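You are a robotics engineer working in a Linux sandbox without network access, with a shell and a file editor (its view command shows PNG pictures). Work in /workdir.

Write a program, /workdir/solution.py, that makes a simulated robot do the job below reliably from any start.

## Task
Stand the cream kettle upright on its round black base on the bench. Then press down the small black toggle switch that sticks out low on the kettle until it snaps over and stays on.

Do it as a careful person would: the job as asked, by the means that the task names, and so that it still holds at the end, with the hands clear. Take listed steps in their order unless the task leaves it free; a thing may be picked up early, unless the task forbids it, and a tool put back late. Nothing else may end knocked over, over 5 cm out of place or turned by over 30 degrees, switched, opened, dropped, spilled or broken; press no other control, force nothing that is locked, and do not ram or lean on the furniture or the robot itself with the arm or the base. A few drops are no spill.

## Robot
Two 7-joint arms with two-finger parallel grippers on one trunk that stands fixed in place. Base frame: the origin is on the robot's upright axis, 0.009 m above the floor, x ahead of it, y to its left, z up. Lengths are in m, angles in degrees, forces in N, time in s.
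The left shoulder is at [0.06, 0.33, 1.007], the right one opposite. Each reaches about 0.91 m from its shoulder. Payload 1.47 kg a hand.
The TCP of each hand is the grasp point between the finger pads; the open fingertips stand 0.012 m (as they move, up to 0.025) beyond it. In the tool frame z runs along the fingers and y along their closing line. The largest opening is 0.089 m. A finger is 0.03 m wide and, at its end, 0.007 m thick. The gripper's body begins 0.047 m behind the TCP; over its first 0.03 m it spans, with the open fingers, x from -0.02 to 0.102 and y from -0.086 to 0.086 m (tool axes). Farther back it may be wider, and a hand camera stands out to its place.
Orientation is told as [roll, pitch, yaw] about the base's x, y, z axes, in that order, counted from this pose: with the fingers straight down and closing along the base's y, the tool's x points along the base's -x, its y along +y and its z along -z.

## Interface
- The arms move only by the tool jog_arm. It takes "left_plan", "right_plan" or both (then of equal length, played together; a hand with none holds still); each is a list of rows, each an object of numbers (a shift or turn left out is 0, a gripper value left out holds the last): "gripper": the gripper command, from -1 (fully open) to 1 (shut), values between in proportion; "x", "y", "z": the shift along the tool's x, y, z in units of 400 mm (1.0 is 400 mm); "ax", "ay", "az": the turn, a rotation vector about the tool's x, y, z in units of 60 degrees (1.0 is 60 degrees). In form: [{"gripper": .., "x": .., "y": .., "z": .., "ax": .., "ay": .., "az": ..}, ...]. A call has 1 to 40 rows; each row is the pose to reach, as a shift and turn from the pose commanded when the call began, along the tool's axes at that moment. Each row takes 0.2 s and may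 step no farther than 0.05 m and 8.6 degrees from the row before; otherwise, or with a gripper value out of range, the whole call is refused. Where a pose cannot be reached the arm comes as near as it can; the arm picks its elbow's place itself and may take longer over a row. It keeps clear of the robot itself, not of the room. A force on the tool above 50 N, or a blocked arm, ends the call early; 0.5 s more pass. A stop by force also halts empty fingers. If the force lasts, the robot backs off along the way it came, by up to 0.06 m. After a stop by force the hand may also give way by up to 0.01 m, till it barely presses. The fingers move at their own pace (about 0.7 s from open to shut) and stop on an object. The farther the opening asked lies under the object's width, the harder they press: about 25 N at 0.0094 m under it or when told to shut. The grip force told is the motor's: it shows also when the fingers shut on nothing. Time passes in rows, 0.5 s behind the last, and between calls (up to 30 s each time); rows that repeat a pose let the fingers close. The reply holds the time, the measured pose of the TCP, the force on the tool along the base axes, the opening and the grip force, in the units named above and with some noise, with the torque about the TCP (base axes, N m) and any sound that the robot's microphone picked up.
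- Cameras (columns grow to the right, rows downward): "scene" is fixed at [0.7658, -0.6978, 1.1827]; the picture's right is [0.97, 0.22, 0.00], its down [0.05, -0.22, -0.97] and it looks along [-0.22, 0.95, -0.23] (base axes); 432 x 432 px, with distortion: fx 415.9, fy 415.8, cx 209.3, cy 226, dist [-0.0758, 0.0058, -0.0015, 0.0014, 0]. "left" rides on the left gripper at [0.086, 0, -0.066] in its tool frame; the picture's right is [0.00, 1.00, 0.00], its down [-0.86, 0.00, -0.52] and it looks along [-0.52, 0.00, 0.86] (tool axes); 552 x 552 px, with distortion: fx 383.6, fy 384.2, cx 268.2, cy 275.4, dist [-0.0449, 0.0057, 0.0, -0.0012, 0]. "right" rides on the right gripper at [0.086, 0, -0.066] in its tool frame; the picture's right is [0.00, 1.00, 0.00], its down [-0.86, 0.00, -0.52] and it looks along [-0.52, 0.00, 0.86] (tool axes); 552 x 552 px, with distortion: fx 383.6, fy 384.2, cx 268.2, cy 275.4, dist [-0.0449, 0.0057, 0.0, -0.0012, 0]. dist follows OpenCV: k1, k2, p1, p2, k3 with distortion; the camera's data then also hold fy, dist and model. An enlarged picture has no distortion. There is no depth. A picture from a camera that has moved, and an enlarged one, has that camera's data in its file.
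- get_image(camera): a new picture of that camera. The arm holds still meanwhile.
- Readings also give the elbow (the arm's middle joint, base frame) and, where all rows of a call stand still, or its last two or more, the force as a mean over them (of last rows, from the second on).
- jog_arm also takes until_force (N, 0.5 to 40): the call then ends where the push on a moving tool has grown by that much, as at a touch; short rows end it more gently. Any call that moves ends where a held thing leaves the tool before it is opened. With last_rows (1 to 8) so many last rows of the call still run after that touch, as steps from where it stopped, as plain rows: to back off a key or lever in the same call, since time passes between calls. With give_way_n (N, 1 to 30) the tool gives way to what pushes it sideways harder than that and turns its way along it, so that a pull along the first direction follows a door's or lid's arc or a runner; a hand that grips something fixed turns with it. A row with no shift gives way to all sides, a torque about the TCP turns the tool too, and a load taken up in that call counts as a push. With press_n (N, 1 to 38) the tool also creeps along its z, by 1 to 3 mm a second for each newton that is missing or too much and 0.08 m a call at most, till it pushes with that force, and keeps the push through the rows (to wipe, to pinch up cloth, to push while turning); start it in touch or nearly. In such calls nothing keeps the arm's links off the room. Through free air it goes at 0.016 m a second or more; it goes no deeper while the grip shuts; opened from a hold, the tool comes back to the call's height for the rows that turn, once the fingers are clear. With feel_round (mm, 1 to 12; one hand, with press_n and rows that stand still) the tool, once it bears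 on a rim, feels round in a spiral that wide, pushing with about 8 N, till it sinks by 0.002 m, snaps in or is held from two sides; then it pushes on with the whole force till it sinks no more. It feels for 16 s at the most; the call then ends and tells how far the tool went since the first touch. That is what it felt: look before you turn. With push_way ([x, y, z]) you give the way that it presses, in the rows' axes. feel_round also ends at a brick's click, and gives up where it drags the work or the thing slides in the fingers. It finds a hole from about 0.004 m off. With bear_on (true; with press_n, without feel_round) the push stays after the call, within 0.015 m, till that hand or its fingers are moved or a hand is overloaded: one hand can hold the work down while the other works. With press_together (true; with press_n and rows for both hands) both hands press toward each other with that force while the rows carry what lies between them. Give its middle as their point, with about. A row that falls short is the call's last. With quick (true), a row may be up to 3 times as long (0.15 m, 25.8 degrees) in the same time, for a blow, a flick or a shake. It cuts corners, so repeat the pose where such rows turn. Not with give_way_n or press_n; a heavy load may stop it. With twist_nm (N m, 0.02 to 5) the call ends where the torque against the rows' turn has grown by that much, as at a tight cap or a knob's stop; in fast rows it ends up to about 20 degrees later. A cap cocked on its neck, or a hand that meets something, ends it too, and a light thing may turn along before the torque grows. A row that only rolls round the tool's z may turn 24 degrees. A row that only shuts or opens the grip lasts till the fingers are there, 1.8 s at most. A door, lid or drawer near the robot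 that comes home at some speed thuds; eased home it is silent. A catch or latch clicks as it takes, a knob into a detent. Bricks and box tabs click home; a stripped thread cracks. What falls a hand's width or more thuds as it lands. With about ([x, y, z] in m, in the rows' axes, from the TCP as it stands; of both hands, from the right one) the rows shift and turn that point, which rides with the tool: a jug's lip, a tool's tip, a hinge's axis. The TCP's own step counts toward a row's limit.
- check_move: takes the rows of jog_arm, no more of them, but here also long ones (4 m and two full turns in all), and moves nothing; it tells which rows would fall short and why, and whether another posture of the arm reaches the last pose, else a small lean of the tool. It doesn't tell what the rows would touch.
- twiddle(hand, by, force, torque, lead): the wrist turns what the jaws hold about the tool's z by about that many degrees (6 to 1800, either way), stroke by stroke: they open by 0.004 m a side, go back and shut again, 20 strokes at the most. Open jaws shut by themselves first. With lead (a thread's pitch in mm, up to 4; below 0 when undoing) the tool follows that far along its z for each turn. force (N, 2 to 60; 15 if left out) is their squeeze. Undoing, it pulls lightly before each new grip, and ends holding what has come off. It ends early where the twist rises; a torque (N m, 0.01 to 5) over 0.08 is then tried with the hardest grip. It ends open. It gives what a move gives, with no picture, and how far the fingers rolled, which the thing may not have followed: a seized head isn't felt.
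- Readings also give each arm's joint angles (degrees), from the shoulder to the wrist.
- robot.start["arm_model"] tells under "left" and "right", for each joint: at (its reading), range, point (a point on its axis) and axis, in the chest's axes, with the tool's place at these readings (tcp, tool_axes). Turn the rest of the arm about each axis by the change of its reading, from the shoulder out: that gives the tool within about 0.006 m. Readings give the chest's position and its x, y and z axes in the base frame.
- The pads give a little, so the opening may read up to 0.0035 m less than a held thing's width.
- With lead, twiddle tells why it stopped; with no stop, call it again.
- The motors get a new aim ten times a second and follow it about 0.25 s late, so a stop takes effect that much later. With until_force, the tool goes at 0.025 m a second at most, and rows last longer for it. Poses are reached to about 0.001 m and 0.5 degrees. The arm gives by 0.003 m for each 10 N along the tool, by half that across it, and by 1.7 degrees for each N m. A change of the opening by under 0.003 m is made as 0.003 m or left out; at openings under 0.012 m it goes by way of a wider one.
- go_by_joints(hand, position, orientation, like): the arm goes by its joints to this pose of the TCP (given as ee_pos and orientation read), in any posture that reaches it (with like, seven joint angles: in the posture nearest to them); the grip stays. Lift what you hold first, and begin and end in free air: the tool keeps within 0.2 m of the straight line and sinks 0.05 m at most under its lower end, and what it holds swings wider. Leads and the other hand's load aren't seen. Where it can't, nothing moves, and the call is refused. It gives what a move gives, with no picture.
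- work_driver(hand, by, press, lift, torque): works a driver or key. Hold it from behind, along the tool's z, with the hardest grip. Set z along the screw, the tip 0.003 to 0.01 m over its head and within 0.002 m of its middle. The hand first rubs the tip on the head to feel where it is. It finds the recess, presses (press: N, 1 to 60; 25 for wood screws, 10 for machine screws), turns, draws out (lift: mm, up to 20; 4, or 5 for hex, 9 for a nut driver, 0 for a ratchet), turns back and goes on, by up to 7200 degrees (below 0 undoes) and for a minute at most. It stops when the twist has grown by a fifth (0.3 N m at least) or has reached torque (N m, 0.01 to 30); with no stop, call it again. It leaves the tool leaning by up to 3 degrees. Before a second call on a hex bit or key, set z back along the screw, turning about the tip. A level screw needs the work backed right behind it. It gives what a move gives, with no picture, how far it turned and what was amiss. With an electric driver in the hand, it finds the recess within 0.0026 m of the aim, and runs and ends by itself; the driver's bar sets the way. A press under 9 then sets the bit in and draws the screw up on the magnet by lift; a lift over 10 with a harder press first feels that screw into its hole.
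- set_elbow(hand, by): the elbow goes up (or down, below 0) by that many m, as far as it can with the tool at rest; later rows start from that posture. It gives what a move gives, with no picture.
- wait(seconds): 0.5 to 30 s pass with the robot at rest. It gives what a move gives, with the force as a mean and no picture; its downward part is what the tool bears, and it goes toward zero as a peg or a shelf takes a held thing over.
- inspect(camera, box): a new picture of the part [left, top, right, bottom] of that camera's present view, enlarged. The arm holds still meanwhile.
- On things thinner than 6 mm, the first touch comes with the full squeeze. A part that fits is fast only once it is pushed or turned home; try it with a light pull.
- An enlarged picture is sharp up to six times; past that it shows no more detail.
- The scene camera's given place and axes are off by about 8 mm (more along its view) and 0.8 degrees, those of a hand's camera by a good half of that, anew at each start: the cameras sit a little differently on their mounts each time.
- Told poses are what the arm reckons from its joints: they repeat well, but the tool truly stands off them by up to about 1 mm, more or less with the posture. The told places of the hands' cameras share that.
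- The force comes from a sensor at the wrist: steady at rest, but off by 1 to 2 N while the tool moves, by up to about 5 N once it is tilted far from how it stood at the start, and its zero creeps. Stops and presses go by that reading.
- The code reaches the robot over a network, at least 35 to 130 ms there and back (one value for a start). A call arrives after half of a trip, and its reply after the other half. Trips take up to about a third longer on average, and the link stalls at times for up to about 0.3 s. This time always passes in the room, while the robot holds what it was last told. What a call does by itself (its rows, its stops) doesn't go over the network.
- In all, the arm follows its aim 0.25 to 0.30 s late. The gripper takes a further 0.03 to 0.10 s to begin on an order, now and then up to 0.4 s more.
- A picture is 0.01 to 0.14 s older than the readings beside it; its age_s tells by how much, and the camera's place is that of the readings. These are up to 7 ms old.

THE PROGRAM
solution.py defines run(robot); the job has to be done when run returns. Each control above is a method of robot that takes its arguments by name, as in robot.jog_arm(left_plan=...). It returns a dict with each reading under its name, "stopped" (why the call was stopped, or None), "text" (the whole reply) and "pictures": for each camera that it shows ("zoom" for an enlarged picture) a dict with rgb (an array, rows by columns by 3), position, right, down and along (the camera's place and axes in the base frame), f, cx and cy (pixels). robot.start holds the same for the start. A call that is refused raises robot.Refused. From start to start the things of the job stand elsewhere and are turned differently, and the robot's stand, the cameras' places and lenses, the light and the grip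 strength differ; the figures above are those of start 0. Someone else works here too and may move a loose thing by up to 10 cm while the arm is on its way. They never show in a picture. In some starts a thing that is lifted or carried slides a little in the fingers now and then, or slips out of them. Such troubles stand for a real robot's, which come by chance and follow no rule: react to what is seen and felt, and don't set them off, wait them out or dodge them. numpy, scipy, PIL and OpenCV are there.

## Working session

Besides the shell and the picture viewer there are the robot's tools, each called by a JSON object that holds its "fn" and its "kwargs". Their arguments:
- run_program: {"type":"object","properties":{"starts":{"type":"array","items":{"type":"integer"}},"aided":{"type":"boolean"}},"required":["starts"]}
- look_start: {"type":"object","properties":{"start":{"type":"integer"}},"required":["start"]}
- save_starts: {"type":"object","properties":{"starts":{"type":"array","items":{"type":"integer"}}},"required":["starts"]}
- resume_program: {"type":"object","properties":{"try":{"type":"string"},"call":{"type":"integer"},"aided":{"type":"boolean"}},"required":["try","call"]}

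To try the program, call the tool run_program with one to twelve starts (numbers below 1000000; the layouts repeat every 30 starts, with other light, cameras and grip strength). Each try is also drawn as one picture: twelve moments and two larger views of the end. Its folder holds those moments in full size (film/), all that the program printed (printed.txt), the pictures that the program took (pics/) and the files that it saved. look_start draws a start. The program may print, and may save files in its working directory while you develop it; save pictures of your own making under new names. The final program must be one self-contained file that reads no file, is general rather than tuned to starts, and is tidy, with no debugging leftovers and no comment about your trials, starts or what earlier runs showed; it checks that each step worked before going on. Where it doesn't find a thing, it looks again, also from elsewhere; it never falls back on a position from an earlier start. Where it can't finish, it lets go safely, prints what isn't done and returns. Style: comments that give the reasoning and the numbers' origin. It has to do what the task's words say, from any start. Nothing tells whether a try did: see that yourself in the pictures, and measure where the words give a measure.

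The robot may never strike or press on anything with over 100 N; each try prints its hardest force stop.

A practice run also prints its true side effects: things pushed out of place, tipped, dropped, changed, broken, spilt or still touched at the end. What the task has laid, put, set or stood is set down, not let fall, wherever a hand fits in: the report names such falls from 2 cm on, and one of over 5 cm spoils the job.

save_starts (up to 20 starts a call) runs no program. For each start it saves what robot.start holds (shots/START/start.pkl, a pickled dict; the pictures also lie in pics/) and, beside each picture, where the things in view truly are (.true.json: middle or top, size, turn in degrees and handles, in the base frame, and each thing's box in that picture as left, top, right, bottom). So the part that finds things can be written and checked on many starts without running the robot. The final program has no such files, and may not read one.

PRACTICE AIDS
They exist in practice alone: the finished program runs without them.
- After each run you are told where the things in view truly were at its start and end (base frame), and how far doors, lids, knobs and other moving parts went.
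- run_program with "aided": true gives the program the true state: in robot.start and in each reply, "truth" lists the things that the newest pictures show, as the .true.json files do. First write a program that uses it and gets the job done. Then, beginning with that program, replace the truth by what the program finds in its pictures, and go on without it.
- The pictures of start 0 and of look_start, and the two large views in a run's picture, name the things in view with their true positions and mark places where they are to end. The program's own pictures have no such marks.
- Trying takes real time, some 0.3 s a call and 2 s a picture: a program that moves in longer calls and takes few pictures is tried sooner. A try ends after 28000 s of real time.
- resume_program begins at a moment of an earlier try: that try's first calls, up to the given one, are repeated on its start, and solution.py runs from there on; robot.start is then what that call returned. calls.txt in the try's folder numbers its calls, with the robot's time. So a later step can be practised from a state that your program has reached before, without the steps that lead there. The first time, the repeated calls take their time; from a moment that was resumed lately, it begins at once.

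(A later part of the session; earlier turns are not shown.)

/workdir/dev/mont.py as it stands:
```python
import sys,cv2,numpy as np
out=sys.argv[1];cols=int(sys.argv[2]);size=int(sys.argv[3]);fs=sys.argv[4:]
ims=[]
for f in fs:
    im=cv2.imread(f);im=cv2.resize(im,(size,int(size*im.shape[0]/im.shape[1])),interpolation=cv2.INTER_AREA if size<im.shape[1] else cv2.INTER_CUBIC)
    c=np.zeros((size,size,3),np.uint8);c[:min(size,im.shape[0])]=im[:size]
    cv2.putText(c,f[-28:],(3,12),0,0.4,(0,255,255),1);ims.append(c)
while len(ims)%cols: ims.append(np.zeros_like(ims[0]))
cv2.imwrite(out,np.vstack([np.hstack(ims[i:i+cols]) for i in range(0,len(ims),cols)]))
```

View /workdir/runs/008_start0/film.png

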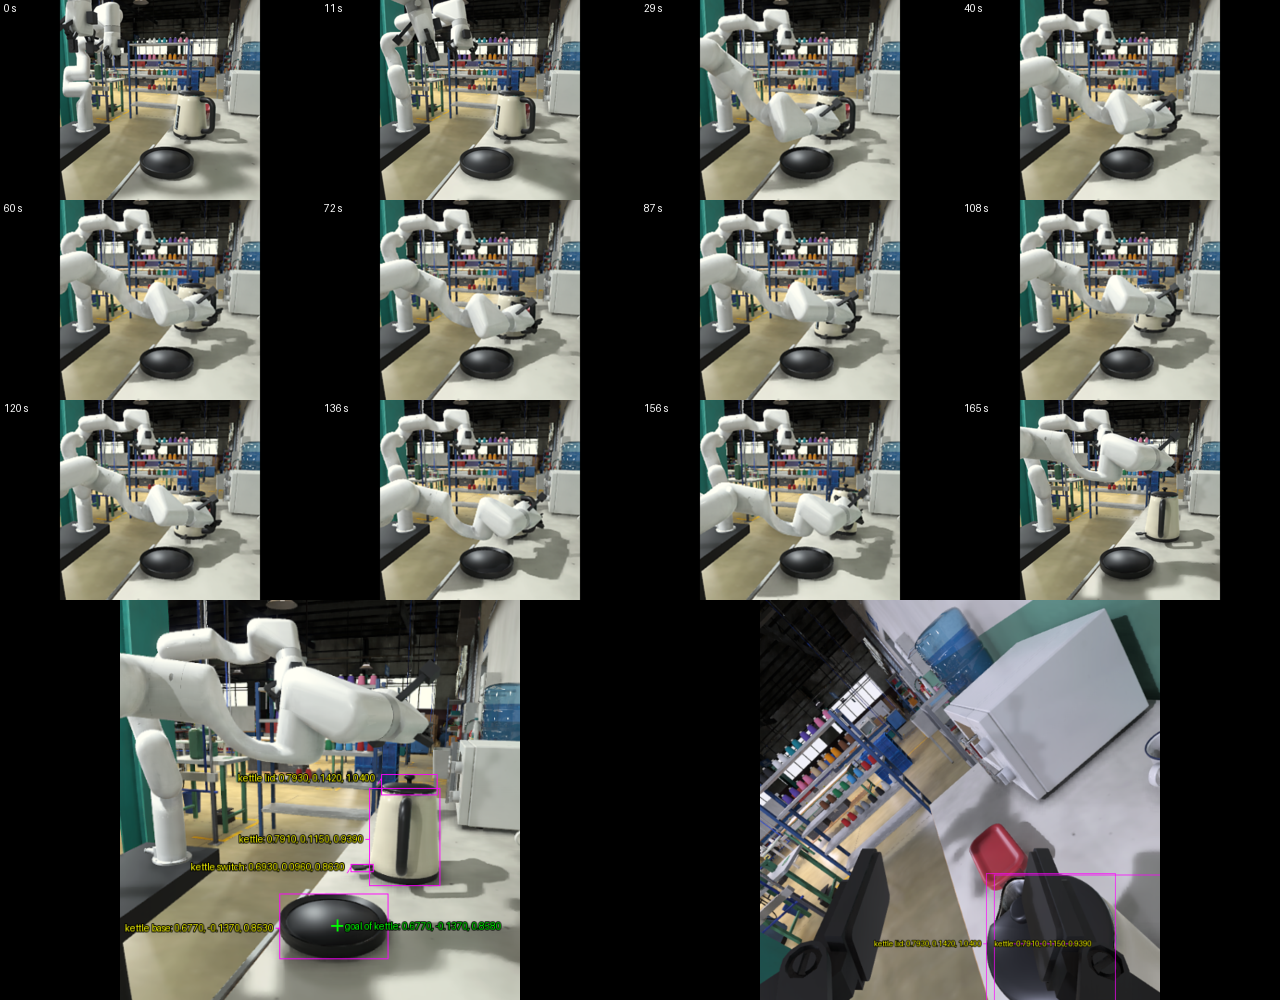

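```bash
cd /workdir; grep -v ' off ' runs/008_start0/log.txt | sed -n '/TRIAL/,$p' | sed 's/ q\[[^]]*\]//; s/ sup .*//' | cut -c1-220; ls runs/008_start0/pics | grep png | tr '\n' ' '
```

```text
TRIAL 0 0 0.06
  #26 t30.3 jog_arm right 1 {} p[0.7898, 0.0368, 0.961] o[-90.1, 52.0, 140.0] F[0.3, 0.1, -0.5] T[0.15, -0.1, 0.06] w0.0728 g0.0  
  #27 t31.7 jog_arm right 4 {} p[0.7896, 0.0369, 0.9609] o[-90.0, 52.0, 140.0] F[0.2, 0.1, -0.4] T[0.14, -0.09, 0.05] w0.0728 g0.1  
  #28 t34.7 jog_arm right 2 {'until_force': 6} p[0.8285, 0.0822, 0.9615] o[-90.0, 52.0, 140.0] F[0.0, 0.0, -0.3] T[0.14, -0.08, 0.03] w0.0728 g0.0  
  #29 t36.2 jog_arm right 4 {} p[0.8283, 0.0825, 0.9616] o[-90.0, 52.0, 140.0] F[0.5, -0.3, -0.4] T[0.11, -0.08, 0.0] w0.06 g0.7  
  #30 t37.4 jog_arm right 3 {} p[0.828, 0.083, 0.9708] o[-89.8, 52.1, 140.2] F[-0.2, 0.7, -4.1] T[0.04, -0.18, 0.04] w0.06 g0.3  
  #31 t38.5 wait right 0 {} p[0.8281, 0.0831, 0.9713] o[-89.9, 52.3, 140.1] F[-1.1, 1.4, -6.7] T[-0.05, -0.3, 0.03] w0.06 g0.5  
  #32 t39.4 jog_arm right 2 {} p[0.8288, 0.0822, 0.9775] o[-89.4, 53.7, 140.4] F[0.3, -0.2, -12.1] T[-0.55, -0.89, 0.05] w0.0609 g1.5  
  #33 t40.5 wait right 0 {} p[0.8288, 0.0825, 0.9778] o[-89.5, 53.8, 140.4] F[0.4, -0.1, -12.1] T[-0.56, -0.91, 0.02] w0.0609 g2.5  
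  #34 t41.9 jog_arm right 4 {} p[0.8288, 0.0821, 0.979] o[-87.4, 53.8, 142.1] F[-0.1, 0.1, -13.9] T[-0.77, -1.12, 0.03] w0.0609 g2.6  
  #35 t42.9 wait right 0 {} p[0.8288, 0.082, 0.9788] o[-87.2, 53.9, 142.2] F[0.1, 0.2, -7.9] T[-0.83, -1.12, 0.02] w0.0603 g19.6  
LOOK #40 5v 0.6s ok K[741.7 160.1 846.7] yaw -41.7 tilt 2.2 rel[ 64.7 295.5   3. ] sw 0.2 seated False
     ERR K[0.2 1.2 2.8] yaw 0.3 B[0.  1.5 2.3] | true rel[ 64.5 295.9   2.5] tilt 2 sw 0.0 lid -0.0
  #41 t46.2 jog_arm right 5 {} p[0.7787, 0.0716, 1.0213] o[-91.9, 50.8, 138.0] F[0.0, 0.2, -14.3] T[-0.78, -1.18, 0.04] w0.0621 g17.4  
  #42 t47.8 jog_arm right 5 {} p[0.8292, 0.0811, 0.9996] o[-89.5, 51.6, 140.2] F[0.3, 0.3, -14.4] T[-0.83, -1.14, -0.01] w0.0621 g17.5  
  #43 t50.2 jog_arm right 5 {} p[0.7799, 0.0726, 1.0075] o[-89.9, 51.6, 140.0] F[0.0, 0.2, -14.1] T[-0.84, -1.17, 0.01] w0.0615 g16.5  
  #44 t51.9 jog_arm right 5 {} p[0.8286, 0.0825, 1.0058] o[-89.7, 51.5, 140.1] F[-0.3, 0.4, -14.1] T[-0.84, -1.12, -0.03] w0.0612 g15.9  
  #45 t60.5 wait right 0 {} p[0.8292, 0.0831, 1.0069] o[-89.8, 51.5, 140.0] F[0.1, 0.1, -13.9] T[-0.86, -1.14, 0.03] w0.0612 g15.7  
LOOK #50 5v 0.1s ok K[738.8 163.4 878.8] yaw -42.1 tilt 0.7 rel[ 61.6 298.7  35.1] sw 0.2 seated False
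     ERR K[-0.4  0.4  3. ] yaw -0.1 B[0.2 1.7 2.3] | true rel[ 62.2 300.   34.4] tilt 1 sw 0.0 lid -0.0
  #51 t66.4 jog_arm right 25 {'until_force': 7} p[0.8289, 0.0829, 0.9687] o[-90.6, 51.3, 139.4] F[0.7, -0.3, -9.6] T[-0.72, -1.09, 0.0] w0.0577 g18.6 stopped in row 24 (right hand): the force on the tool changed by as mu
  #52 t67.5 wait right 0 {} p[0.829, 0.0832, 0.971] o[-90.6, 53.0, 139.6] F[0.8, -1.9, -0.1] T[-0.38, -0.62, 0.06] w0.058 g10.5  
  #53 t68.3 jog_arm right 2 {} p[0.8285, 0.0836, 0.9709] o[-90.9, 53.0, 139.5] F[0.2, -1.1, 1.9] T[-0.3, -0.61, 0.04] w0.058 g7.3 stopped in row 2 (right hand): the held thing left the tool; the commanded pose is now the
  #54 t69.3 wait right 0 {} p[0.8287, 0.0841, 0.9709] o[-90.7, 52.9, 139.6] F[0.2, 0.2, -0.3] T[0.13, -0.07, 0.05] w0.06 g0.1  
  #55 t71.8 jog_arm right 4 {} p[0.8288, 0.0832, 0.9665] o[-90.7, 52.9, 139.6] F[0.0, 0.2, -0.2] T[0.12, -0.06, 0.01] w0.0731 g0.1  
  #56 t72.8 wait right 0 {} p[0.8289, 0.0831, 0.9668] o[-90.7, 52.9, 139.6] F[0.0, 0.2, -0.3] T[0.13, -0.06, 0.01] w0.0731 g0.0  
  #57 t73.8 jog_arm right 1 {} p[0.8286, 0.0818, 0.957] o[-89.8, 52.2, 140.0] F[0.1, 0.0, -0.5] T[0.15, -0.08, 0.04] w0.0731 g0.0  
  #58 t74.9 jog_arm right 2 {} p[0.7889, 0.0365, 0.9574] o[-89.9, 52.2, 139.9] F[0.3, 0.3, -0.2] T[0.12, -0.05, 0.04] w0.0731 g0.1  
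LOOK #63 5v 0.1s ok K[737.9 165.9 843.9] yaw -41.7 tilt 0.0 rel[ 61.1 301.4   0.1] sw 0.2 seated False
     ERR K[-0.5  0.9  2.9] yaw 0.3 B[-0.1  1.6  2.3] | true rel[ 61.5 302.   -0.4] tilt 0 sw 0.0 lid -0.0
TRIAL 10 0 0.06
  #64 t76.5 jog_arm right 2 {} p[0.7883, 0.0377, 0.9669] o[-73.5, 51.0, 151.3] F[0.4, 0.1, -0.4] T[0.13, -0.06, 0.07] w0.0731 g0.0  
  #65 t77.8 jog_arm right 4 {} p[0.7883, 0.0379, 0.9671] o[-73.6, 51.0, 151.2] F[0.1, 0.2, -0.4] T[0.13, -0.07, 0.03] w0.0731 g0.0  
  #66 t80.8 jog_arm right 2 {'until_force': 6} p[0.8279, 0.0818, 0.9575] o[-73.7, 51.0, 151.2] F[0.1, 0.1, -0.3] T[0.12, -0.07, 0.04] w0.0731 g0.1  
  #67 t82.4 jog_arm right 4 {} p[0.828, 0.0824, 0.9566] o[-73.6, 51.0, 151.2] F[0.6, -0.3, -0.5] T[0.1, -0.06, 0.02] w0.0603 g0.2  
  #68 t83.6 jog_arm right 3 {} p[0.8281, 0.0825, 0.9689] o[-73.6, 51.0, 151.3] F[0.2, 0.2, -0.2] T[0.11, -0.04, 0.03] w0.06 g0.0  
  #69 t84.6 wait right 0 {} p[0.8282, 0.0824, 0.9688] o[-73.6, 51.0, 151.2] F[0.1, 0.3, -0.3] T[0.11, -0.05, 0.0] w0.06 g0.1  
  #70 t85.6 jog_arm right 2 {} p[0.828, 0.0818, 0.9738] o[-73.2, 51.8, 151.5] F[-0.2, 0.6, -10.5] T[-0.36, -0.57, 0.03] w0.0609 g1.8  
  #71 t86.7 wait right 0 {} p[0.8288, 0.0821, 0.9752] o[-73.4, 52.1, 151.4] F[-0.2, 0.6, -10.5] T[-0.35, -0.58, 0.0] w0.0609 g1.3  
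  #72 t88.6 jog_arm right 4 {} p[0.8291, 0.0821, 0.9849] o[-71.7, 52.8, 152.4] F[0.1, 0.4, -13.9] T[-0.83, -1.1, -0.01] w0.0635 g0.0  
  #73 t89.7 wait right 0 {} p[0.829, 0.0822, 0.985] o[-71.7, 52.8, 152.4] F[0.0, 0.3, -14.1] T[-0.82, -1.11, 0.0] w0.0621 g16.5  
LOOK #78 5v 0.1s ok K[741.9 160.8 853.3] yaw -42.0 tilt 2.5 rel[ 65.1 295.5   9.5] sw 0.2 seated False
     ERR K[-1.2  1.5  3.4] yaw 0.0 B[-0.2  2.3  2.4] | true rel[ 66.1 296.2   8.5] tilt 3 sw 0.0 lid -0.0
  #79 t92.4 jog_arm right 5 {} p[0.778, 0.0717, 1.013] o[-75.5, 49.4, 149.8] F[0.9, 0.6, -15.0] T[-1.15, -1.54, -0.14] w0.0629 g0.1  
  #80 t95.1 jog_arm right 5 {} p[0.8276, 0.0822, 1.0129] o[-75.2, 48.6, 150.2] F[0.3, 0.2, -14.2] T[-0.83, -1.18, 0.04] w0.0615 g17.2  
  #81 t97.5 jog_arm right 5 {} p[0.7792, 0.0712, 1.0173] o[-75.7, 48.8, 149.8] F[-0.1, 0.1, -14.4] T[-0.8, -1.21, 0.02] w0.0615 g16.7  
  #82 t99.0 jog_arm right 5 {} p[0.8287, 0.0818, 0.999] o[-73.3, 50.8, 151.1] F[0.4, 0.4, -14.3] T[-0.87, -1.12, -0.01] w0.0612 g16.0  
  #83 t107.6 wait right 0 {} p[0.8281, 0.0827, 1.0028] o[-73.7, 50.8, 150.9] F[0.2, 0.4, -13.9] T[-0.89, -1.1, 0.02] w0.0612 g15.6  
LOOK #88 5v 0.1s ok K[738.4 163.7 874.7] yaw -42.2 tilt 1.2 rel[ 61.1 298.9  31. ] sw 0.3 seated False
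     ERR K[0.6 1.4 2.9] yaw -0.2 B[0.3 1.8 2.3] | true rel[ 60.9 299.3  30.4] tilt 1 sw 0.0 lid -0.0
  #89 t113.2 jog_arm right 25 {'until_force': 7} p[0.8274, 0.0843, 0.9708] o[-75.4, 50.0, 149.9] F[-0.2, 0.7, -8.8] T[-0.29, -0.55, 0.07] w0.0632 g3.0 stopped in row 22 (right hand): the force on the tool changed by as m
  #90 t114.2 wait right 0 {} p[0.8288, 0.0838, 0.9712] o[-74.8, 50.5, 150.4] F[-0.5, 1.4, -8.9] T[-0.06, -0.18, -0.04] w0.0629 g0.1  
  #91 t115.7 jog_arm right 2 {} p[0.829, 0.083, 0.9675] o[-74.7, 51.5, 150.0] F[1.7, -1.1, 1.0] T[0.04, -0.1, 0.02] w0.0603 g0.5  
  #92 t116.8 wait right 0 {} p[0.8286, 0.0829, 0.9671] o[-74.6, 51.6, 150.1] F[2.9, -1.1, 0.8] T[0.04, -0.14, 0.01] w0.0609 g0.4  
  #93 t119.3 jog_arm right 4 {} p[0.8281, 0.0836, 0.9628] o[-74.8, 51.1, 150.2] F[0.1, 0.2, -0.2] T[0.11, -0.04, 0.03] w0.0728 g0.1  
  #94 t120.3 wait right 0 {} p[0.828, 0.0837, 0.9626] o[-74.8, 51.1, 150.3] F[0.2, 0.0, -0.2] T[0.11, -0.05, 0.05] w0.0728 g0.0  
  #95 t121.1 jog_arm right 1 {} p[0.8286, 0.0821, 0.9564] o[-73.3, 52.1, 151.5] F[0.0, 0.0, -0.3] T[0.12, -0.06, 0.04] w0.0728 g0.0  
  #96 t122.1 jog_arm right 2 {} p[0.7887, 0.0383, 0.9668] o[-73.4, 52.0, 151.3] F[0.0, 0.1, -0.5] T[0.13, -0.06, 0.02] w0.0728 g0.1  
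LOOK #101 5v 0.1s ok K[739.1 166.  844. ] yaw -41.0 tilt 0.1 rel[ 62.2 301.6   0.2] sw 0.3 seated False
     ERR K[-0.2  1.3  3. ] yaw -0.0 B[-0.1  1.4  2.4] | true rel[ 62.3 301.7  -0.4] tilt 0 sw 0.0 lid -0.0
TRIAL 0 -20 0.06
  #102 t124.3 jog_arm right 4 {} p[0.81, 0.0267, 0.9574] o[-88.8, 53.3, 159.8] F[0.0, 0.0, -0.2] T[0.11, -0.06, 0.02] w0.0728 g0.0  
  #103 t125.6 jog_arm right 4 {} p[0.81, 0.0268, 0.9572] o[-88.8, 53.3, 159.7] F[0.0, 0.1, 0.0] T[0.1, -0.04, 0.03] w0.0728 g0.1  
  #104 t129.2 jog_arm right 2 {'until_force': 6} p[0.8314, 0.0822, 0.9573] o[-89.0, 53.2, 159.4] F[0.2, 0.1, 0.3] T[0.07, -0.04, 0.04] w0.0728 g0.0  
  #105 t130.7 jog_arm right 4 {} p[0.831, 0.0824, 0.9561] o[-89.0, 53.2, 159.5] F[0.0, 0.2, -0.2] T[0.13, -0.06, 0.02] w0.0597 g0.1  
  #106 t131.9 jog_arm right 3 {} p[0.8313, 0.0826, 0.9682] o[-88.9, 53.2, 159.5] F[0.2, 0.2, -0.1] T[0.11, -0.05, 0.03] w0.0597 g0.0  
  #107 t133.0 wait right 0 {} p[0.8314, 0.0825, 0.9685] o[-89.0, 53.2, 159.5] F[0.3, 0.2, -0.2] T[0.13, -0.06, 0.04] w0.0597 g0.0  
  #108 t133.9 jog_arm right 2 {} p[0.8314, 0.0827, 0.974] o[-88.5, 53.4, 159.9] F[-0.8, 0.6, -7.3] T[0.03, -0.27, 0.07] w0.0597 g0.1  
  #109 t135.0 wait right 0 {} p[0.8315, 0.0837, 0.9757] o[-88.3, 53.9, 160.0] F[-0.7, 0.5, -9.6] T[-0.21, -0.41, 0.02] w0.0597 g0.1  
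  #110 t136.4 jog_arm right 4 {} p[0.8312, 0.0831, 0.9804] o[-86.8, 54.2, 161.2] F[-0.2, 0.6, -12.1] T[-0.51, -0.93, 0.02] w0.0603 g2.2  
  #111 t137.4 wait right 0 {} p[0.8314, 0.0828, 0.9803] o[-86.9, 54.2, 161.1] F[0.1, 0.3, -11.7] T[-0.49, -0.93, 0.02] w0.0603 g1.7  
LOOK #116 5v 0.7s ok K[741.7 158.2 846.8] yaw -40.2 tilt 2.4 rel[ 64.6 293.5   3.1] sw 0.3 seated False
     ERR K[-0.4  0.7  2.9] yaw -0.2 B[0.1 1.6 2.4] | true rel[ 65.1 294.5   2.6] tilt 2 sw 0.0 lid -0.0
  #117 t141.2 jog_arm right 5 {} p[0.7817, 0.0737, 1.0185] o[-91.1, 51.4, 158.6] F[-0.5, 0.2, -13.8] T[-0.73, -1.19, 0.07] w0.0641 g12.2  
  #118 t143.8 jog_arm right 5 {} p[0.8305, 0.0817, 1.0077] o[-89.2, 53.5, 159.9] F[-0.4, -1.7, -5.9] T[0.02, -0.4, 0.15] w0.0548 g3.1 stopped in row 5 (right hand): the held thing left the tool; the commanded pose is now
  #119 t145.4 jog_arm right 5 {} p[0.7808, 0.0738, 0.9983] o[-89.8, 51.7, 159.0] F[-0.2, 0.1, -7.9] T[-0.11, -0.21, 0.13] w0.06 g0.0  
  #120 t147.0 jog_arm right 5 {} p[0.8297, 0.084, 0.9968] o[-89.7, 51.8, 159.4] F[-0.7, -1.0, -6.8] T[-0.11, -0.33, 0.18] w0.0603 g0.3  
  #121 t155.5 wait right 0 {} p[0.8303, 0.0837, 0.9984] o[-89.7, 52.0, 159.2] F[-0.6, -0.6, -7.3] T[-0.17, -0.34, 0.17] w0.0603 g0.4  
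LOOK #126 5v 6.5s FAILED K[741.7 158.2 846.8] yaw -40.2 tilt 2.4 rel[ 64.6 293.5   3.1] sw 0.3 seated False
     ERR K[-35.4 -17.3  -8.1] yaw 32.8 B[0.1 1.6 2.4] | true rel[100.1 312.5  13.6] tilt 10 sw -0.0 lid -0.0
  #127 t164.5 jog_arm right 7 {} p[0.7886, 0.06, 1.192] o[-90.1, 51.3, 158.6] F[0.3, 0.5, -0.6] T[0.15, -0.06, 0.03] w0.0597 g0.0  
TROUBLE the pictures don't show both kettle and base
000_left.png 000_right.png 000_scene.png 004_left.png 005_right.png 006_scene.png 007_left.png 008_zoom.png 009_right.png 010_zoom.png 011_scene.png 012_zoom.png 017_left.png 018_zoom.png 019_right.png 020_scene.png 021_zoom.png 024_left.png 025_zoom.png 026_right.png 027_scene.png 028_zoom.png 041_left.png 042_zoom.png 043_right.png 044_scene.png 045_zoom.png 053_left.png 054_zoom.png 055_right.png 056_scene.png 057_zoom.png 068_left.png 069_zoom.png 070_right.png 071_scene.png 072_zoom.png 085_left.png 086_zoom.png 087_right.png 088_scene.png 089_zoom.png 097_left.png 098_zoom.png 099_right.png 100_scene.png 101_zoom.png 112_left.png 113_zoom.png 114_right.png 115_scene.png 116_zoom.png 129_left.png 130_zoom.png 131_right.png 132_scene.png 133_zoom.png 141_left.png 142_zoom.png 143_right.png 144_scene.png 145_zoom.png 
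```

```bash
cd /workdir && sed -n '/TRIAL 0 0/,/TRIAL 10/p' runs/008_start0/log.txt | grep -E '#(29|3[0-5]|4[1-5]|51) t|off' | sed 's/ T\[[^]]*\]//' | cut -c1-220 | sed -n 4,32p; grep -E '#(7[0-3]|79|8[0-3]|10[6-9]|11[017]) t' runs/008_start0/log.txt | sed 's/ T\[[^]]*\]//; s/ o\[[^]]*\]//'| cut -c1-200; python3 dev/mont.py dev/m1.png 3 440 runs/008_start0/pics/{042_zoom,043_right,045_zoom,054_zoom,055_right,130_zoom}.png
```

```text
  #29 t36.2 jog_arm right 4 {} p[0.8283, 0.0825, 0.9616] o[-90.0, 52.0, 140.0] F[0.5, -0.3, -0.4] w0.06 g0.7 q[34, 63, -19, 56, 142, 42, -93]  
      off [ 0.2 -0.   0.9] [ 0.2 -0.1  0. ] 
  #30 t37.4 jog_arm right 3 {} p[0.828, 0.083, 0.9708] o[-89.8, 52.1, 140.2] F[-0.2, 0.7, -4.1] w0.06 g0.3 q[34, 62, -19, 56, 141, 41, -92]  
      off [-0.1  0.5 -1.9] [ 0.1 -0.2 -0.1] 
  #31 t38.5 wait right 0 {} p[0.8281, 0.0831, 0.9713] o[-89.9, 52.3, 140.1] F[-1.1, 1.4, -6.7] w0.06 g0.5 q[34, 62, -19, 56, 141, 41, -93]  
  #32 t39.4 jog_arm right 2 {} p[0.8288, 0.0822, 0.9775] o[-89.4, 53.7, 140.4] F[0.3, -0.2, -12.1] w0.0609 g1.5 q[34, 62, -20, 56, 140, 41, -93]  
      off [ 0.7 -0.3 -5.2] [-0.1 -0.3 -1.7] 
  #33 t40.5 wait right 0 {} p[0.8288, 0.0825, 0.9778] o[-89.5, 53.8, 140.4] F[0.4, -0.1, -12.1] w0.0609 g2.5 q[34, 62, -20, 56, 140, 41, -93]  
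  #34 t41.9 jog_arm right 4 {} p[0.8288, 0.0821, 0.979] o[-87.4, 53.8, 142.1] F[-0.1, 0.1, -13.9] w0.0609 g2.6 q[34, 61, -20, 55, 139, 40, -91]  
      off [  0.7  -0.4 -23.7] [-0.8 -1.3 -1.8] SHORT
  #35 t42.9 wait right 0 {} p[0.8288, 0.082, 0.9788] o[-87.2, 53.9, 142.2] F[0.1, 0.2, -7.9] w0.0603 g19.6 q[34, 61, -20, 55, 138, 40, -91]  
  #41 t46.2 jog_arm right 5 {} p[0.7787, 0.0716, 1.0213] o[-91.9, 50.8, 138.0] F[0.0, 0.2, -14.3] w0.0621 g17.4 q[36, 45, -18, 77, 143, 44, -99]  
      off [-0.6 -0.1 18.6] [0.5 1.1 1.2] SHORT
  #42 t47.8 jog_arm right 5 {} p[0.8292, 0.0811, 0.9996] o[-89.5, 51.6, 140.2] F[0.3, 0.3, -14.4] w0.0621 g17.5 q[34, 60, -18, 56, 138, 39, -89]  
      off [ 1.1 -1.4 -3.1] [-0.2 -0.2  0.4] 
  #43 t50.2 jog_arm right 5 {} p[0.7799, 0.0726, 1.0075] o[-89.9, 51.6, 140.0] F[0.0, 0.2, -14.1] w0.0615 g16.5 q[38, 46, -20, 77, 143, 45, -98]  
      off [0.6 0.9 4.8] [ 0.  -0.1  0.4] 
  #44 t51.9 jog_arm right 5 {} p[0.8286, 0.0825, 1.0058] o[-89.7, 51.5, 140.1] F[-0.3, 0.4, -14.1] w0.0612 g15.9 q[34, 59, -20, 56, 138, 39, -88]  
      off [ 0.5 -0.   3.1] [-0.1 -0.2  0.5] 
  #45 t60.5 wait right 0 {} p[0.8292, 0.0831, 1.0069] o[-89.8, 51.5, 140.0] F[0.1, 0.1, -13.9] w0.0612 g15.7 q[34, 60, -20, 55, 138, 39, -88]  
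  #51 t66.4 jog_arm right 25 {'until_force': 7} p[0.8289, 0.0829, 0.9687] o[-90.6, 51.3, 139.4] F[0.7, -0.3, -9.6] w0.0577 g18.6 q[33, 62, -19, 56, 142, 41, -92] stopped in row 24 (right hand): the force on the tool chan
      off [ 0.8  0.4 16. ] [0.3 0.3 0.7] SHORT
      off [-0.4  0.7  6.2] [ 0.4 -0.1 -1.7] SHORT
      off [ 0.3 -0.4 -4.4] [-0.1 -0.1  0.1] 
      off [ 0.5 -0.7 -3.7] [-0.  -0.1 -0.2] 
      off [-0.5 -0.2 -3.3] [-0.  -0.1 -0.2] 
  #70 t85.6 jog_arm right 2 {} p[0.828, 0.0818, 0.9738] F[-0.2, 0.6, -10.5] w0.0609 g1.8 q[35, 61, -20, 53, 125, 30, -78]  
  #71 t86.7 wait right 0 {} p[0.8288, 0.0821, 0.9752] F[-0.2, 0.6, -10.5] w0.0609 g1.3 q[35, 61, -20, 53, 125, 30, -78]  
  #72 t88.6 jog_arm right 4 {} p[0.8291, 0.0821, 0.9849] F[0.1, 0.4, -13.9] w0.0635 g0.0 q[36, 60, -20, 52, 123, 29, -76]  
  #73 t89.7 wait right 0 {} p[0.829, 0.0822, 0.985] F[0.0, 0.3, -14.1] w0.0621 g16.5 q[36, 60, -20, 52, 123, 29, -76]  
  #79 t92.4 jog_arm right 5 {} p[0.778, 0.0717, 1.013] F[0.9, 0.6, -15.0] w0.0629 g0.1 q[40, 45, -20, 74, 130, 33, -85]  
  #80 t95.1 jog_arm right 5 {} p[0.8276, 0.0822, 1.0129] F[0.3, 0.2, -14.2] w0.0615 g17.2 q[36, 58, -21, 53, 121, 31, -70]  
  #81 t97.5 jog_arm right 5 {} p[0.7792, 0.0712, 1.0173] F[-0.1, 0.1, -14.4] w0.0615 g16.7 q[38, 44, -18, 74, 129, 33, -84]  
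  #82 t99.0 jog_arm right 5 {} p[0.8287, 0.0818, 0.999] F[0.4, 0.4, -14.3] w0.0612 g16.0 q[36, 59, -20, 52, 121, 29, -73]  
  #83 t107.6 wait right 0 {} p[0.8281, 0.0827, 1.0028] F[0.2, 0.4, -13.9] w0.0612 g15.6 q[36, 59, -20, 53, 121, 29, -73]  
  #106 t131.9 jog_arm right 3 {} p[0.8313, 0.0826, 0.9682] F[0.2, 0.2, -0.1] w0.0597 g0.0 q[22, 81, -18, 24, 117, 55, -70]  
  #107 t133.0 wait right 0 {} p[0.8314, 0.0825, 0.9685] F[0.3, 0.2, -0.2] w0.0597 g0.0 q[22, 81, -18, 24, 117, 55, -70]  
  #108 t133.9 jog_arm right 2 {} p[0.8314, 0.0827, 0.974] F[-0.8, 0.6, -7.3] w0.0597 g0.1 q[22, 80, -18, 26, 117, 55, -70]  
  #109 t135.0 wait right 0 {} p[0.8315, 0.0837, 0.9757] F[-0.7, 0.5, -9.6] w0.0597 g0.1 q[22, 80, -18, 26, 117, 55, -70]  
  #110 t136.4 jog_arm right 4 {} p[0.8312, 0.0831, 0.9804] F[-0.2, 0.6, -12.1] w0.0603 g2.2 q[23, 78, -18, 27, 115, 55, -70]  
  #111 t137.4 wait right 0 {} p[0.8314, 0.0828, 0.9803] F[0.1, 0.3, -11.7] w0.0603 g1.7 q[23, 78, -18, 27, 116, 55, -70]  
  #117 t141.2 jog_arm right 5 {} p[0.7817, 0.0737, 1.0185] F[-0.5, 0.2, -13.8] w0.0641 g12.2 q[17, 53, 3, 63, 109, 55, -85]  
```

View /workdir/dev/m1.png

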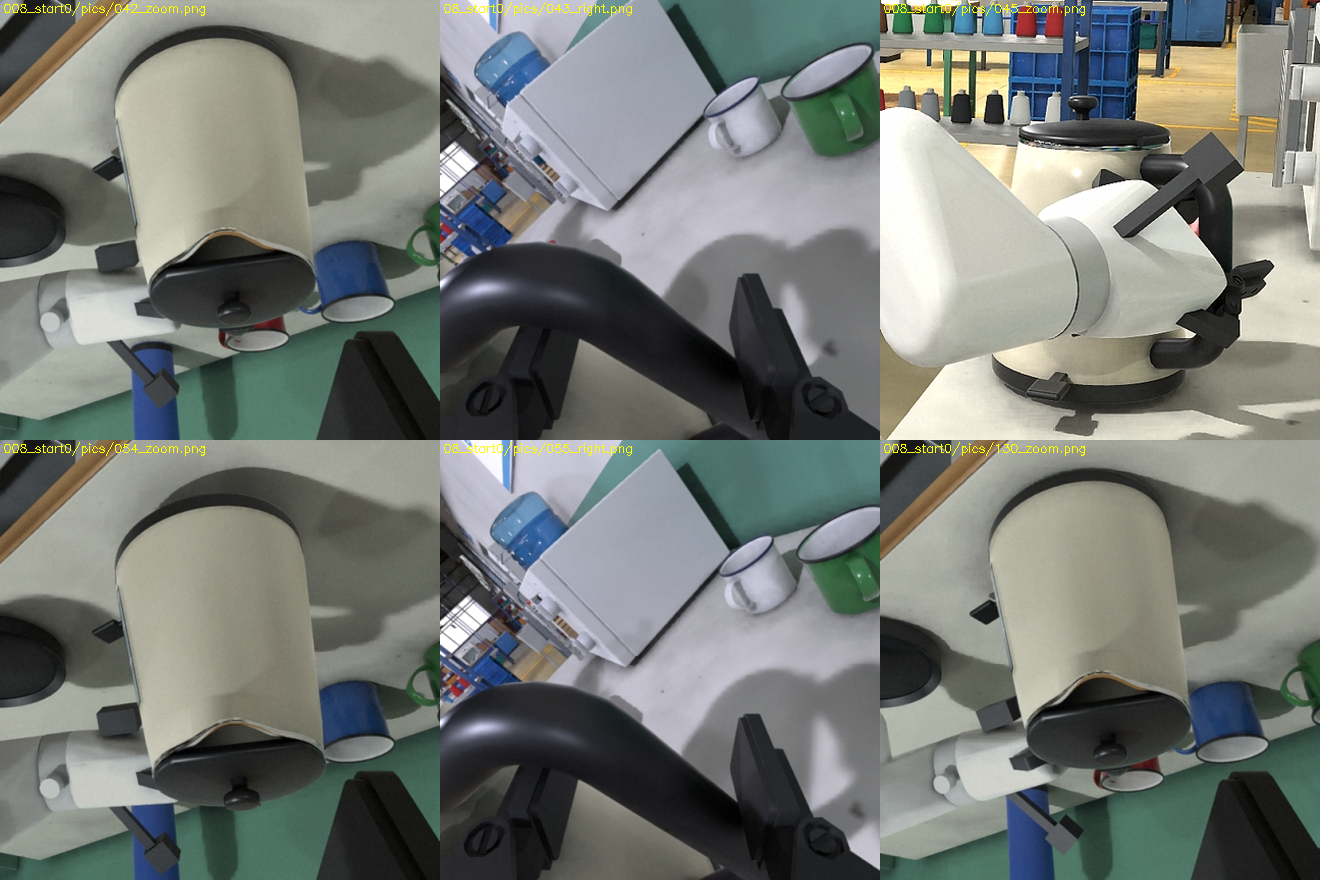

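```bash
cd /workdir && ls && wc -l src/*.py dev/*.py && cat src/a_head.py src/b_arm.py
```

```text
__pycache__
dev
pics
runs
shots
solution.py
src
start0
  155 src/a_head.py
  152 src/b_arm.py
  445 src/c_vision.py
  220 src/d_plan.py
  214 src/e_job.py
    9 dev/cam.py
   21 dev/e1.py
   21 dev/e2.py
   20 dev/e3.py
   20 dev/e4.py
   35 dev/e5.py
  102 dev/fitdims.py
   89 dev/lib.py
    9 dev/mont.py
   12 dev/overview.py
   11 dev/rect.py
   42 dev/tp.py
    7 dev/tp2.py
   20 dev/tv.py
   10 dev/why.py
   57 dev/wrap.py
 1671 total
"""Stand the kettle on its base, then press its switch down.

The kettle weighs about 14 N and a hand squeezes with about 25 N, so a grip on
the upright of the handle lets it swing.  The hand therefore comes in level from
the side and pinches the handle's top bar from above and below, close to the
body: the lever is short, and the lower finger carries the kettle like a hook.

That grip needs the handle to lie across the arm, so a small planner picks the
hand, the side and the turn in which the kettle is set down, with stops on the
bench where one carry can't do it.  Kettle and base are found by fitting their
black outlines to the pictures of all three cameras; the same fit works out how
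each camera really sits on its mount.

Lengths are in m, forces in N and angles in degrees, unless a comment says otherwise.
"""
from collections import namedtuple

import cv2
import numpy as np
from scipy.interpolate import CubicSpline
from scipy.ndimage import map_coordinates, maximum_filter
from scipy.spatial.transform import Rotation

HANDS = ("left", "right")
CAMERAS = HANDS + ("scene",)
UP = np.array([0.0, 0.0, 1.0])

# Shape of the kettle, measured from calibrated pictures.  Its frame has the origin
# in the middle of the foot, z up and x toward the handle.
FOOT_RADIUS = 0.078
BAND_TOP = 0.0145                           # the black band round the foot ends here
TOP_RADIUS, BODY_TOP = 0.0605, 0.193        # the cream body is a cone up to here
LID_MIDDLE, LID_AXES = np.array([0, 0, 0.1978]), np.array([0.0584, 0.0584, 0.0067])
KNOB_MIDDLE, KNOB_AXES = np.array([-0.0128, 0, 0.2211]), np.array([0.0114, 0.0114, 0.0038])
KETTLE_HEIGHT, KETTLE_SPAN = 0.225, 0.138   # top of the knob; outside of the handle
TUBE_RADIUS = 0.0112
HANDLE_LINE = CubicSpline(                  # middle line of the handle, from the top down
    [0, 0.028, 0.052, 0.073, 0.115, 0.152, 0.174, 0.194, 0.217],
    [[0.0614, 0, 0.1743], [0.0966, 0, 0.1775], [0.1122, 0, 0.1704], [0.1194, 0, 0.1597],
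     [0.1236, 0, 0.1129], [0.1257, 0, 0.0699], [0.1216, 0, 0.0551], [0.1088, 0, 0.0438],
     [0.0774, 0, 0.0356]], bc_type="natural")
GAUGE_BEARINGS, GAUGE_HEIGHTS = (-112.3, -92.0), (0.0311, 0.1425)   # the dark water gauge
SWITCH_BEARING = -60.0                      # from the handle
SWITCH_PIVOT = (0.072, 0.022)               # radius and height
SWITCH_TRAVEL = 14.0                        # from off to on
PADDLE_RADII, PADDLE_HALF_WIDTH = (0.099, 0.1255), 0.0124
PADDLE_OUTLINE = (0.0184, 0.0218)           # heights of the outline of its rounded edges
PADDLE_TOP = 0.0255

# The base is a dish whose floor is as wide as the kettle's foot.
BASE_RADIUS, BASE_OUTLINE_TOP = 0.0895, 0.0206
BASE_RIM, BASE_FLOOR = 0.023, 0.0166

# Work bench height.  It only centres the search; the fit then measures the real one.
USUAL_BENCH = 0.85


class Trouble(Exception):
    """A step did not work, but the job may go on after a new look."""


class GiveUp(Exception):
    """The job can't be finished."""


# ---------------------------------------------------------------- geometry

def unit(v):
    return v / (np.linalg.norm(v, axis=-1, keepdims=True) + 1e-12)


def heading(degrees):
    """Level unit vectors at these bearings."""
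    a = np.radians(degrees)
    return np.stack([np.cos(a), np.sin(a), np.zeros_like(a)], axis=-1)


def bearing(v):
    return np.degrees(np.arctan2(v[..., 1], v[..., 0]))


def level_norm(v):
    return np.hypot(v[..., 0], v[..., 1])


def wrap(degrees):
    return (degrees + 180.0) % 360.0 - 180.0


def turn(axis, degrees):
    return Rotation.from_rotvec(np.multiply.outer(degrees, axis), degrees=True).as_matrix()


def body_radius(height):
    return FOOT_RADIUS + (TOP_RADIUS - FOOT_RADIUS) * (height - BAND_TOP) / (BODY_TOP - BAND_TOP)


class Pose(namedtuple("Pose", "p R")):
    """A place and axes (as columns)."""

    def __matmul__(self, other):
        return Pose(self.p + self.R @ other.p, self.R @ other.R)

    def inverse(self):
        return Pose(-self.R.T @ self.p, self.R.T)

    def apply(self, points):
        return points @ self.R.T + self.p

    def shifted(self, by):
        return Pose(self.p + by, self.R)

    def backed(self, by):
        """This tool pose, drawn back along its fingers."""
        return self.shifted(-by * self.R[:, 2])

    def turn_to(self, other):
        """Rotation vector to the other pose, in this one's axes."""
        return Rotation.from_matrix(self.R.T @ other.R).as_rotvec(degrees=True)

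    def toward(self, other, share):
        part = Rotation.from_rotvec(share * self.turn_to(other), degrees=True).as_matrix()
        return Pose(self.p + share * (other.p - self.p), self.R @ part)

    @property
    def yaw(self):
        return float(bearing(self.R[:, 0]))

    @property
    def tilt(self):
        return float(np.degrees(np.arccos(min(1.0, self.R[2, 2]))))


def upright(place, yaw):
    return Pose(np.array(place, float), turn(UP, yaw))


def tool_axes(course, dip, roll=0.0):
    """Fingers along this bearing and dipped by so much; at roll 0 the camera is on top."""
    down, ahead = np.sin(np.radians(dip)), np.cos(np.radians(dip))
    z = ahead * heading(course) - down * UP
    x = down * heading(course) + ahead * UP
    return np.column_stack([x, np.cross(z, x), z]) @ turn(UP, roll)


def fill_in(poses, step, swing):
    """The way through these poses in steps of at most this length and turn, without the first."""
    way = []
    for a, b in zip(poses, poses[1:]):
        count = max(np.linalg.norm(b.p - a.p) / step, np.linalg.norm(a.turn_to(b)) / swing)
        count = max(1, int(np.ceil(count - 1e-6)))
        way += [a.toward(b, (i + 1) / count) for i in range(count)]
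    return way


# ---------------------------------------------------------------- the arms

FINGERS_DOWN = np.diag([-1.0, 1.0, -1.0])   # the tool's axes at orientation [0, 0, 0]
FULL_OPENING = 0.089
FINGERTIP = 0.025                           # shut fingers end this far beyond the TCP

# Balls that cover the hand, as x, y, z in the tool frame and radius: the gripper's
# body, the wrist behind it and the camera.  Sizes are from the robot's description.
HAND_BALLS = np.array([[0, 0, -0.085, 0.05], [0, 0, -0.135, 0.052], [0, 0, -0.19, 0.05],
                       [0, 0, -0.245, 0.055], [0.088, 0, -0.07, 0.028], [0.055, 0, -0.1, 0.025]])
# The same for one finger and its links, with y counted from the pad.
FINGER_BALLS = np.array([[x, y, z, r] for x in (-0.008, 0.008) for y, z, r in
                         [(0.004, 0.016, 0.011), (0.006, 0.002, 0.012), (0.011, -0.014, 0.015),
                          (0.022, -0.032, 0.02), (0.03, -0.055, 0.02)]])
# Radii of the balls along upper arm and forearm, which thins toward the wrist.
LINK_RADII = np.array([0.065, 0.065, 0.065, 0.065, 0.065, 0.06, 0.055, 0.05, 0.047])


class Chain:
    """Kinematics of one arm, for many postures at once.  Joint angles are in radians."""

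    def __init__(self, start, hand):
        model = start["arm_model"][hand]
        chest = Pose(np.array(start["chest position"]), np.array(start["chest axes"]).T)
        self.rest = np.radians(model["at"])
        self.low, self.high = np.radians(model["range"]).T
        self.points = chest.apply(np.array(model["point"]))
        self.axes = unit(np.array(model["axis"]) @ chest.R.T)
        axes = Rotation.from_matrix(chest.R @ np.array(model["tool_axes"]).T).as_matrix()
        self.tool = Pose(chest.apply(np.array(model["tcp"])), axes)
        self.shoulder, elbow, wrist = self.points[[1, 3, 5]]
        self.stretch = np.linalg.norm(elbow - self.shoulder) + np.linalg.norm(wrist - elbow)
        offset = self.tool.inverse().apply(wrist)
        self.wrist_back, self.wrist_aside = -offset[2], np.hypot(offset[0], offset[1])

    def forward(self, q):
        """TCP, tool axes, and each joint's point and axis."""
        R, shift = np.tile(np.eye(3), (len(q), 1, 1)), np.zeros((len(q), 3))
        points, axes = [], []
        for point, axis, angle in zip(self.points, self.axes, (q - self.rest).T):
            points.append(R @ point + shift)
            axes.append(R @ axis)
            cross = np.cross(np.eye(3), axis)
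            R = R @ (np.eye(3) + np.multiply.outer(np.sin(angle), cross)
                     + np.multiply.outer(1 - np.cos(angle), cross @ cross))
            shift = points[-1] - R @ point
        return R @ self.tool.p + shift, R @ self.tool.R, np.stack(points, 1), np.stack(axes, 1)

    def solve(self, q, pose, rounds):
        """Least joint motion toward a pose, which is also how the robot jogs.  Tells which got there."""
        for _ in range(rounds):
            tcp, R, points, axes = self.forward(q)
            twist = Rotation.from_matrix(pose.R @ R.transpose(0, 2, 1)).as_rotvec()
            error = np.hstack([pose.p - tcp, 0.3 * twist])      # a radian counts as 0.3 m
            J = np.concatenate([np.cross(axes, tcp[:, None] - points), 0.3 * axes], axis=2)
            pull = np.linalg.solve(J.transpose(0, 2, 1) @ J + 1e-4 * np.eye(6), error[..., None])
            move = (J @ pull)[..., 0]
            move /= np.maximum(1.0, np.abs(move).max(axis=1, keepdims=True) / 0.5)
            q = np.clip(q + move, self.low, self.high)
        return q, np.linalg.norm(error, axis=1) < 0.001

    def joint_room(self, q):
        """Degrees to the nearest end of a joint's range."""
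        return np.degrees(np.minimum(q - self.low, self.high - q).min(axis=-1))

    def spare_reach(self, tcp, along):
        """How much farther the arm could stretch with the TCP here and the fingers along this way."""
        span = tcp - self.wrist_back * along - self.shoulder
        ahead = np.sum(span * along, axis=-1)
        aside = np.sqrt(np.maximum(np.sum(span * span, axis=-1) - ahead ** 2, 0.0))
        return self.stretch - np.hypot(ahead, aside - self.wrist_aside)

    def balls(self, q, opening=FULL_OPENING):
        """Middles and radii of balls that cover the arm: links first, then the hand, then the fingers."""
        tcp, R, points, _ = self.forward(q)
        shoulder, elbow, wrist = points[:, 1], points[:, 3], points[:, 5]
        links = [shoulder + s * (elbow - shoulder) for s in (0.0, 0.33, 0.67)]
        links += [elbow + s * (wrist - elbow) for s in np.linspace(0, 1, 6)]
        finger = FINGER_BALLS + [0, opening / 2, 0, 0]
        hand = np.vstack([HAND_BALLS, finger, finger * [1, -1, 1, 1]])
        middles = np.concatenate([np.stack(links, 1), tcp[:, None] + hand[:, :3] @ R.transpose(0, 2, 1)], 1)
        return middles, np.concatenate([LINK_RADII, hand[:, 3]])


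class Arm:
    """One arm: its latest readings and its moves, by poses in the base frame."""

    def __init__(self, robot, hand, readings):
        self.robot, self.hand, self.readings = robot, hand, readings
        self.chain = Chain(robot.start, hand)
        self.side = 1.0 if hand == "left" else -1.0
        self.aim = self.pose                # rows count from the pose last commanded

    def read(self, name):
        return np.array(self.readings[f"{self.hand}_{name}"], float)

    @property
    def pose(self):
        R = Rotation.from_euler("xyz", self.read("orientation"), degrees=True).as_matrix()
        return Pose(self.read("ee_pos"), R @ FINGERS_DOWN)

    @property
    def joints(self):
        return np.radians(self.read("joint angles"))

    def balls(self):
        middles, radii = self.chain.balls(self.joints[None], float(self.read("width")))
        return middles[0], radii

    def feel(self):
        """The force on the tool at rest."""
        self.readings.update(self.robot.wait(seconds=0.5))
        return self.read("contact_force")

    def play(self, way, opening=None, **options):
        """One row for each pose.  True if the arm got to the last one."""
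        for first in range(0, len(way), 40):
            part, rows = way[first:first + 40], []
            for pose in part:
                # jog_arm counts in units of 0.4 m and 60 degrees.
                values = np.r_[self.aim.R.T @ (pose.p - self.aim.p) / 0.4, self.aim.turn_to(pose) / 60]
                rows.append(dict(zip(("x", "y", "z", "ax", "ay", "az"), values.tolist())))
                if opening is not None:
                    rows[-1]["gripper"] = 1 - 2 * opening / FULL_OPENING
            self.readings.update(self.robot.jog_arm(**{f"{self.hand}_plan": rows}, **options))
            # A full load bends the arm by about 5 mm and 2 degrees; more means it fell short.
            if (self.readings["stopped"] or np.linalg.norm(self.pose.p - part[-1].p) > 0.012
                    or np.linalg.norm(self.pose.turn_to(part[-1])) > 5):
                self.aim = self.pose
                return False
            self.aim = part[-1]
        return True

    def move(self, *poses, step=0.03, swing=6.0, **options):
        return self.play(fill_in([self.aim, *poses], step, swing), **options)

    def set_fingers(self, opening):
        self.play([self.aim] * 4, opening)

    def swing_to(self, pose, posture):
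        """Go by the joints, through free air.  False if the robot finds no such way."""
        orientation = Rotation.from_matrix(pose.R @ FINGERS_DOWN).as_euler("xyz", degrees=True)
        try:
            self.readings.update(self.robot.go_by_joints(
                hand=self.hand, position=pose.p.tolist(), orientation=orientation.tolist(),
                like=np.degrees(posture).tolist()))
        except self.robot.Refused:
            return False
        self.aim = self.pose
        return np.linalg.norm(self.aim.p - pose.p) < 0.01
```

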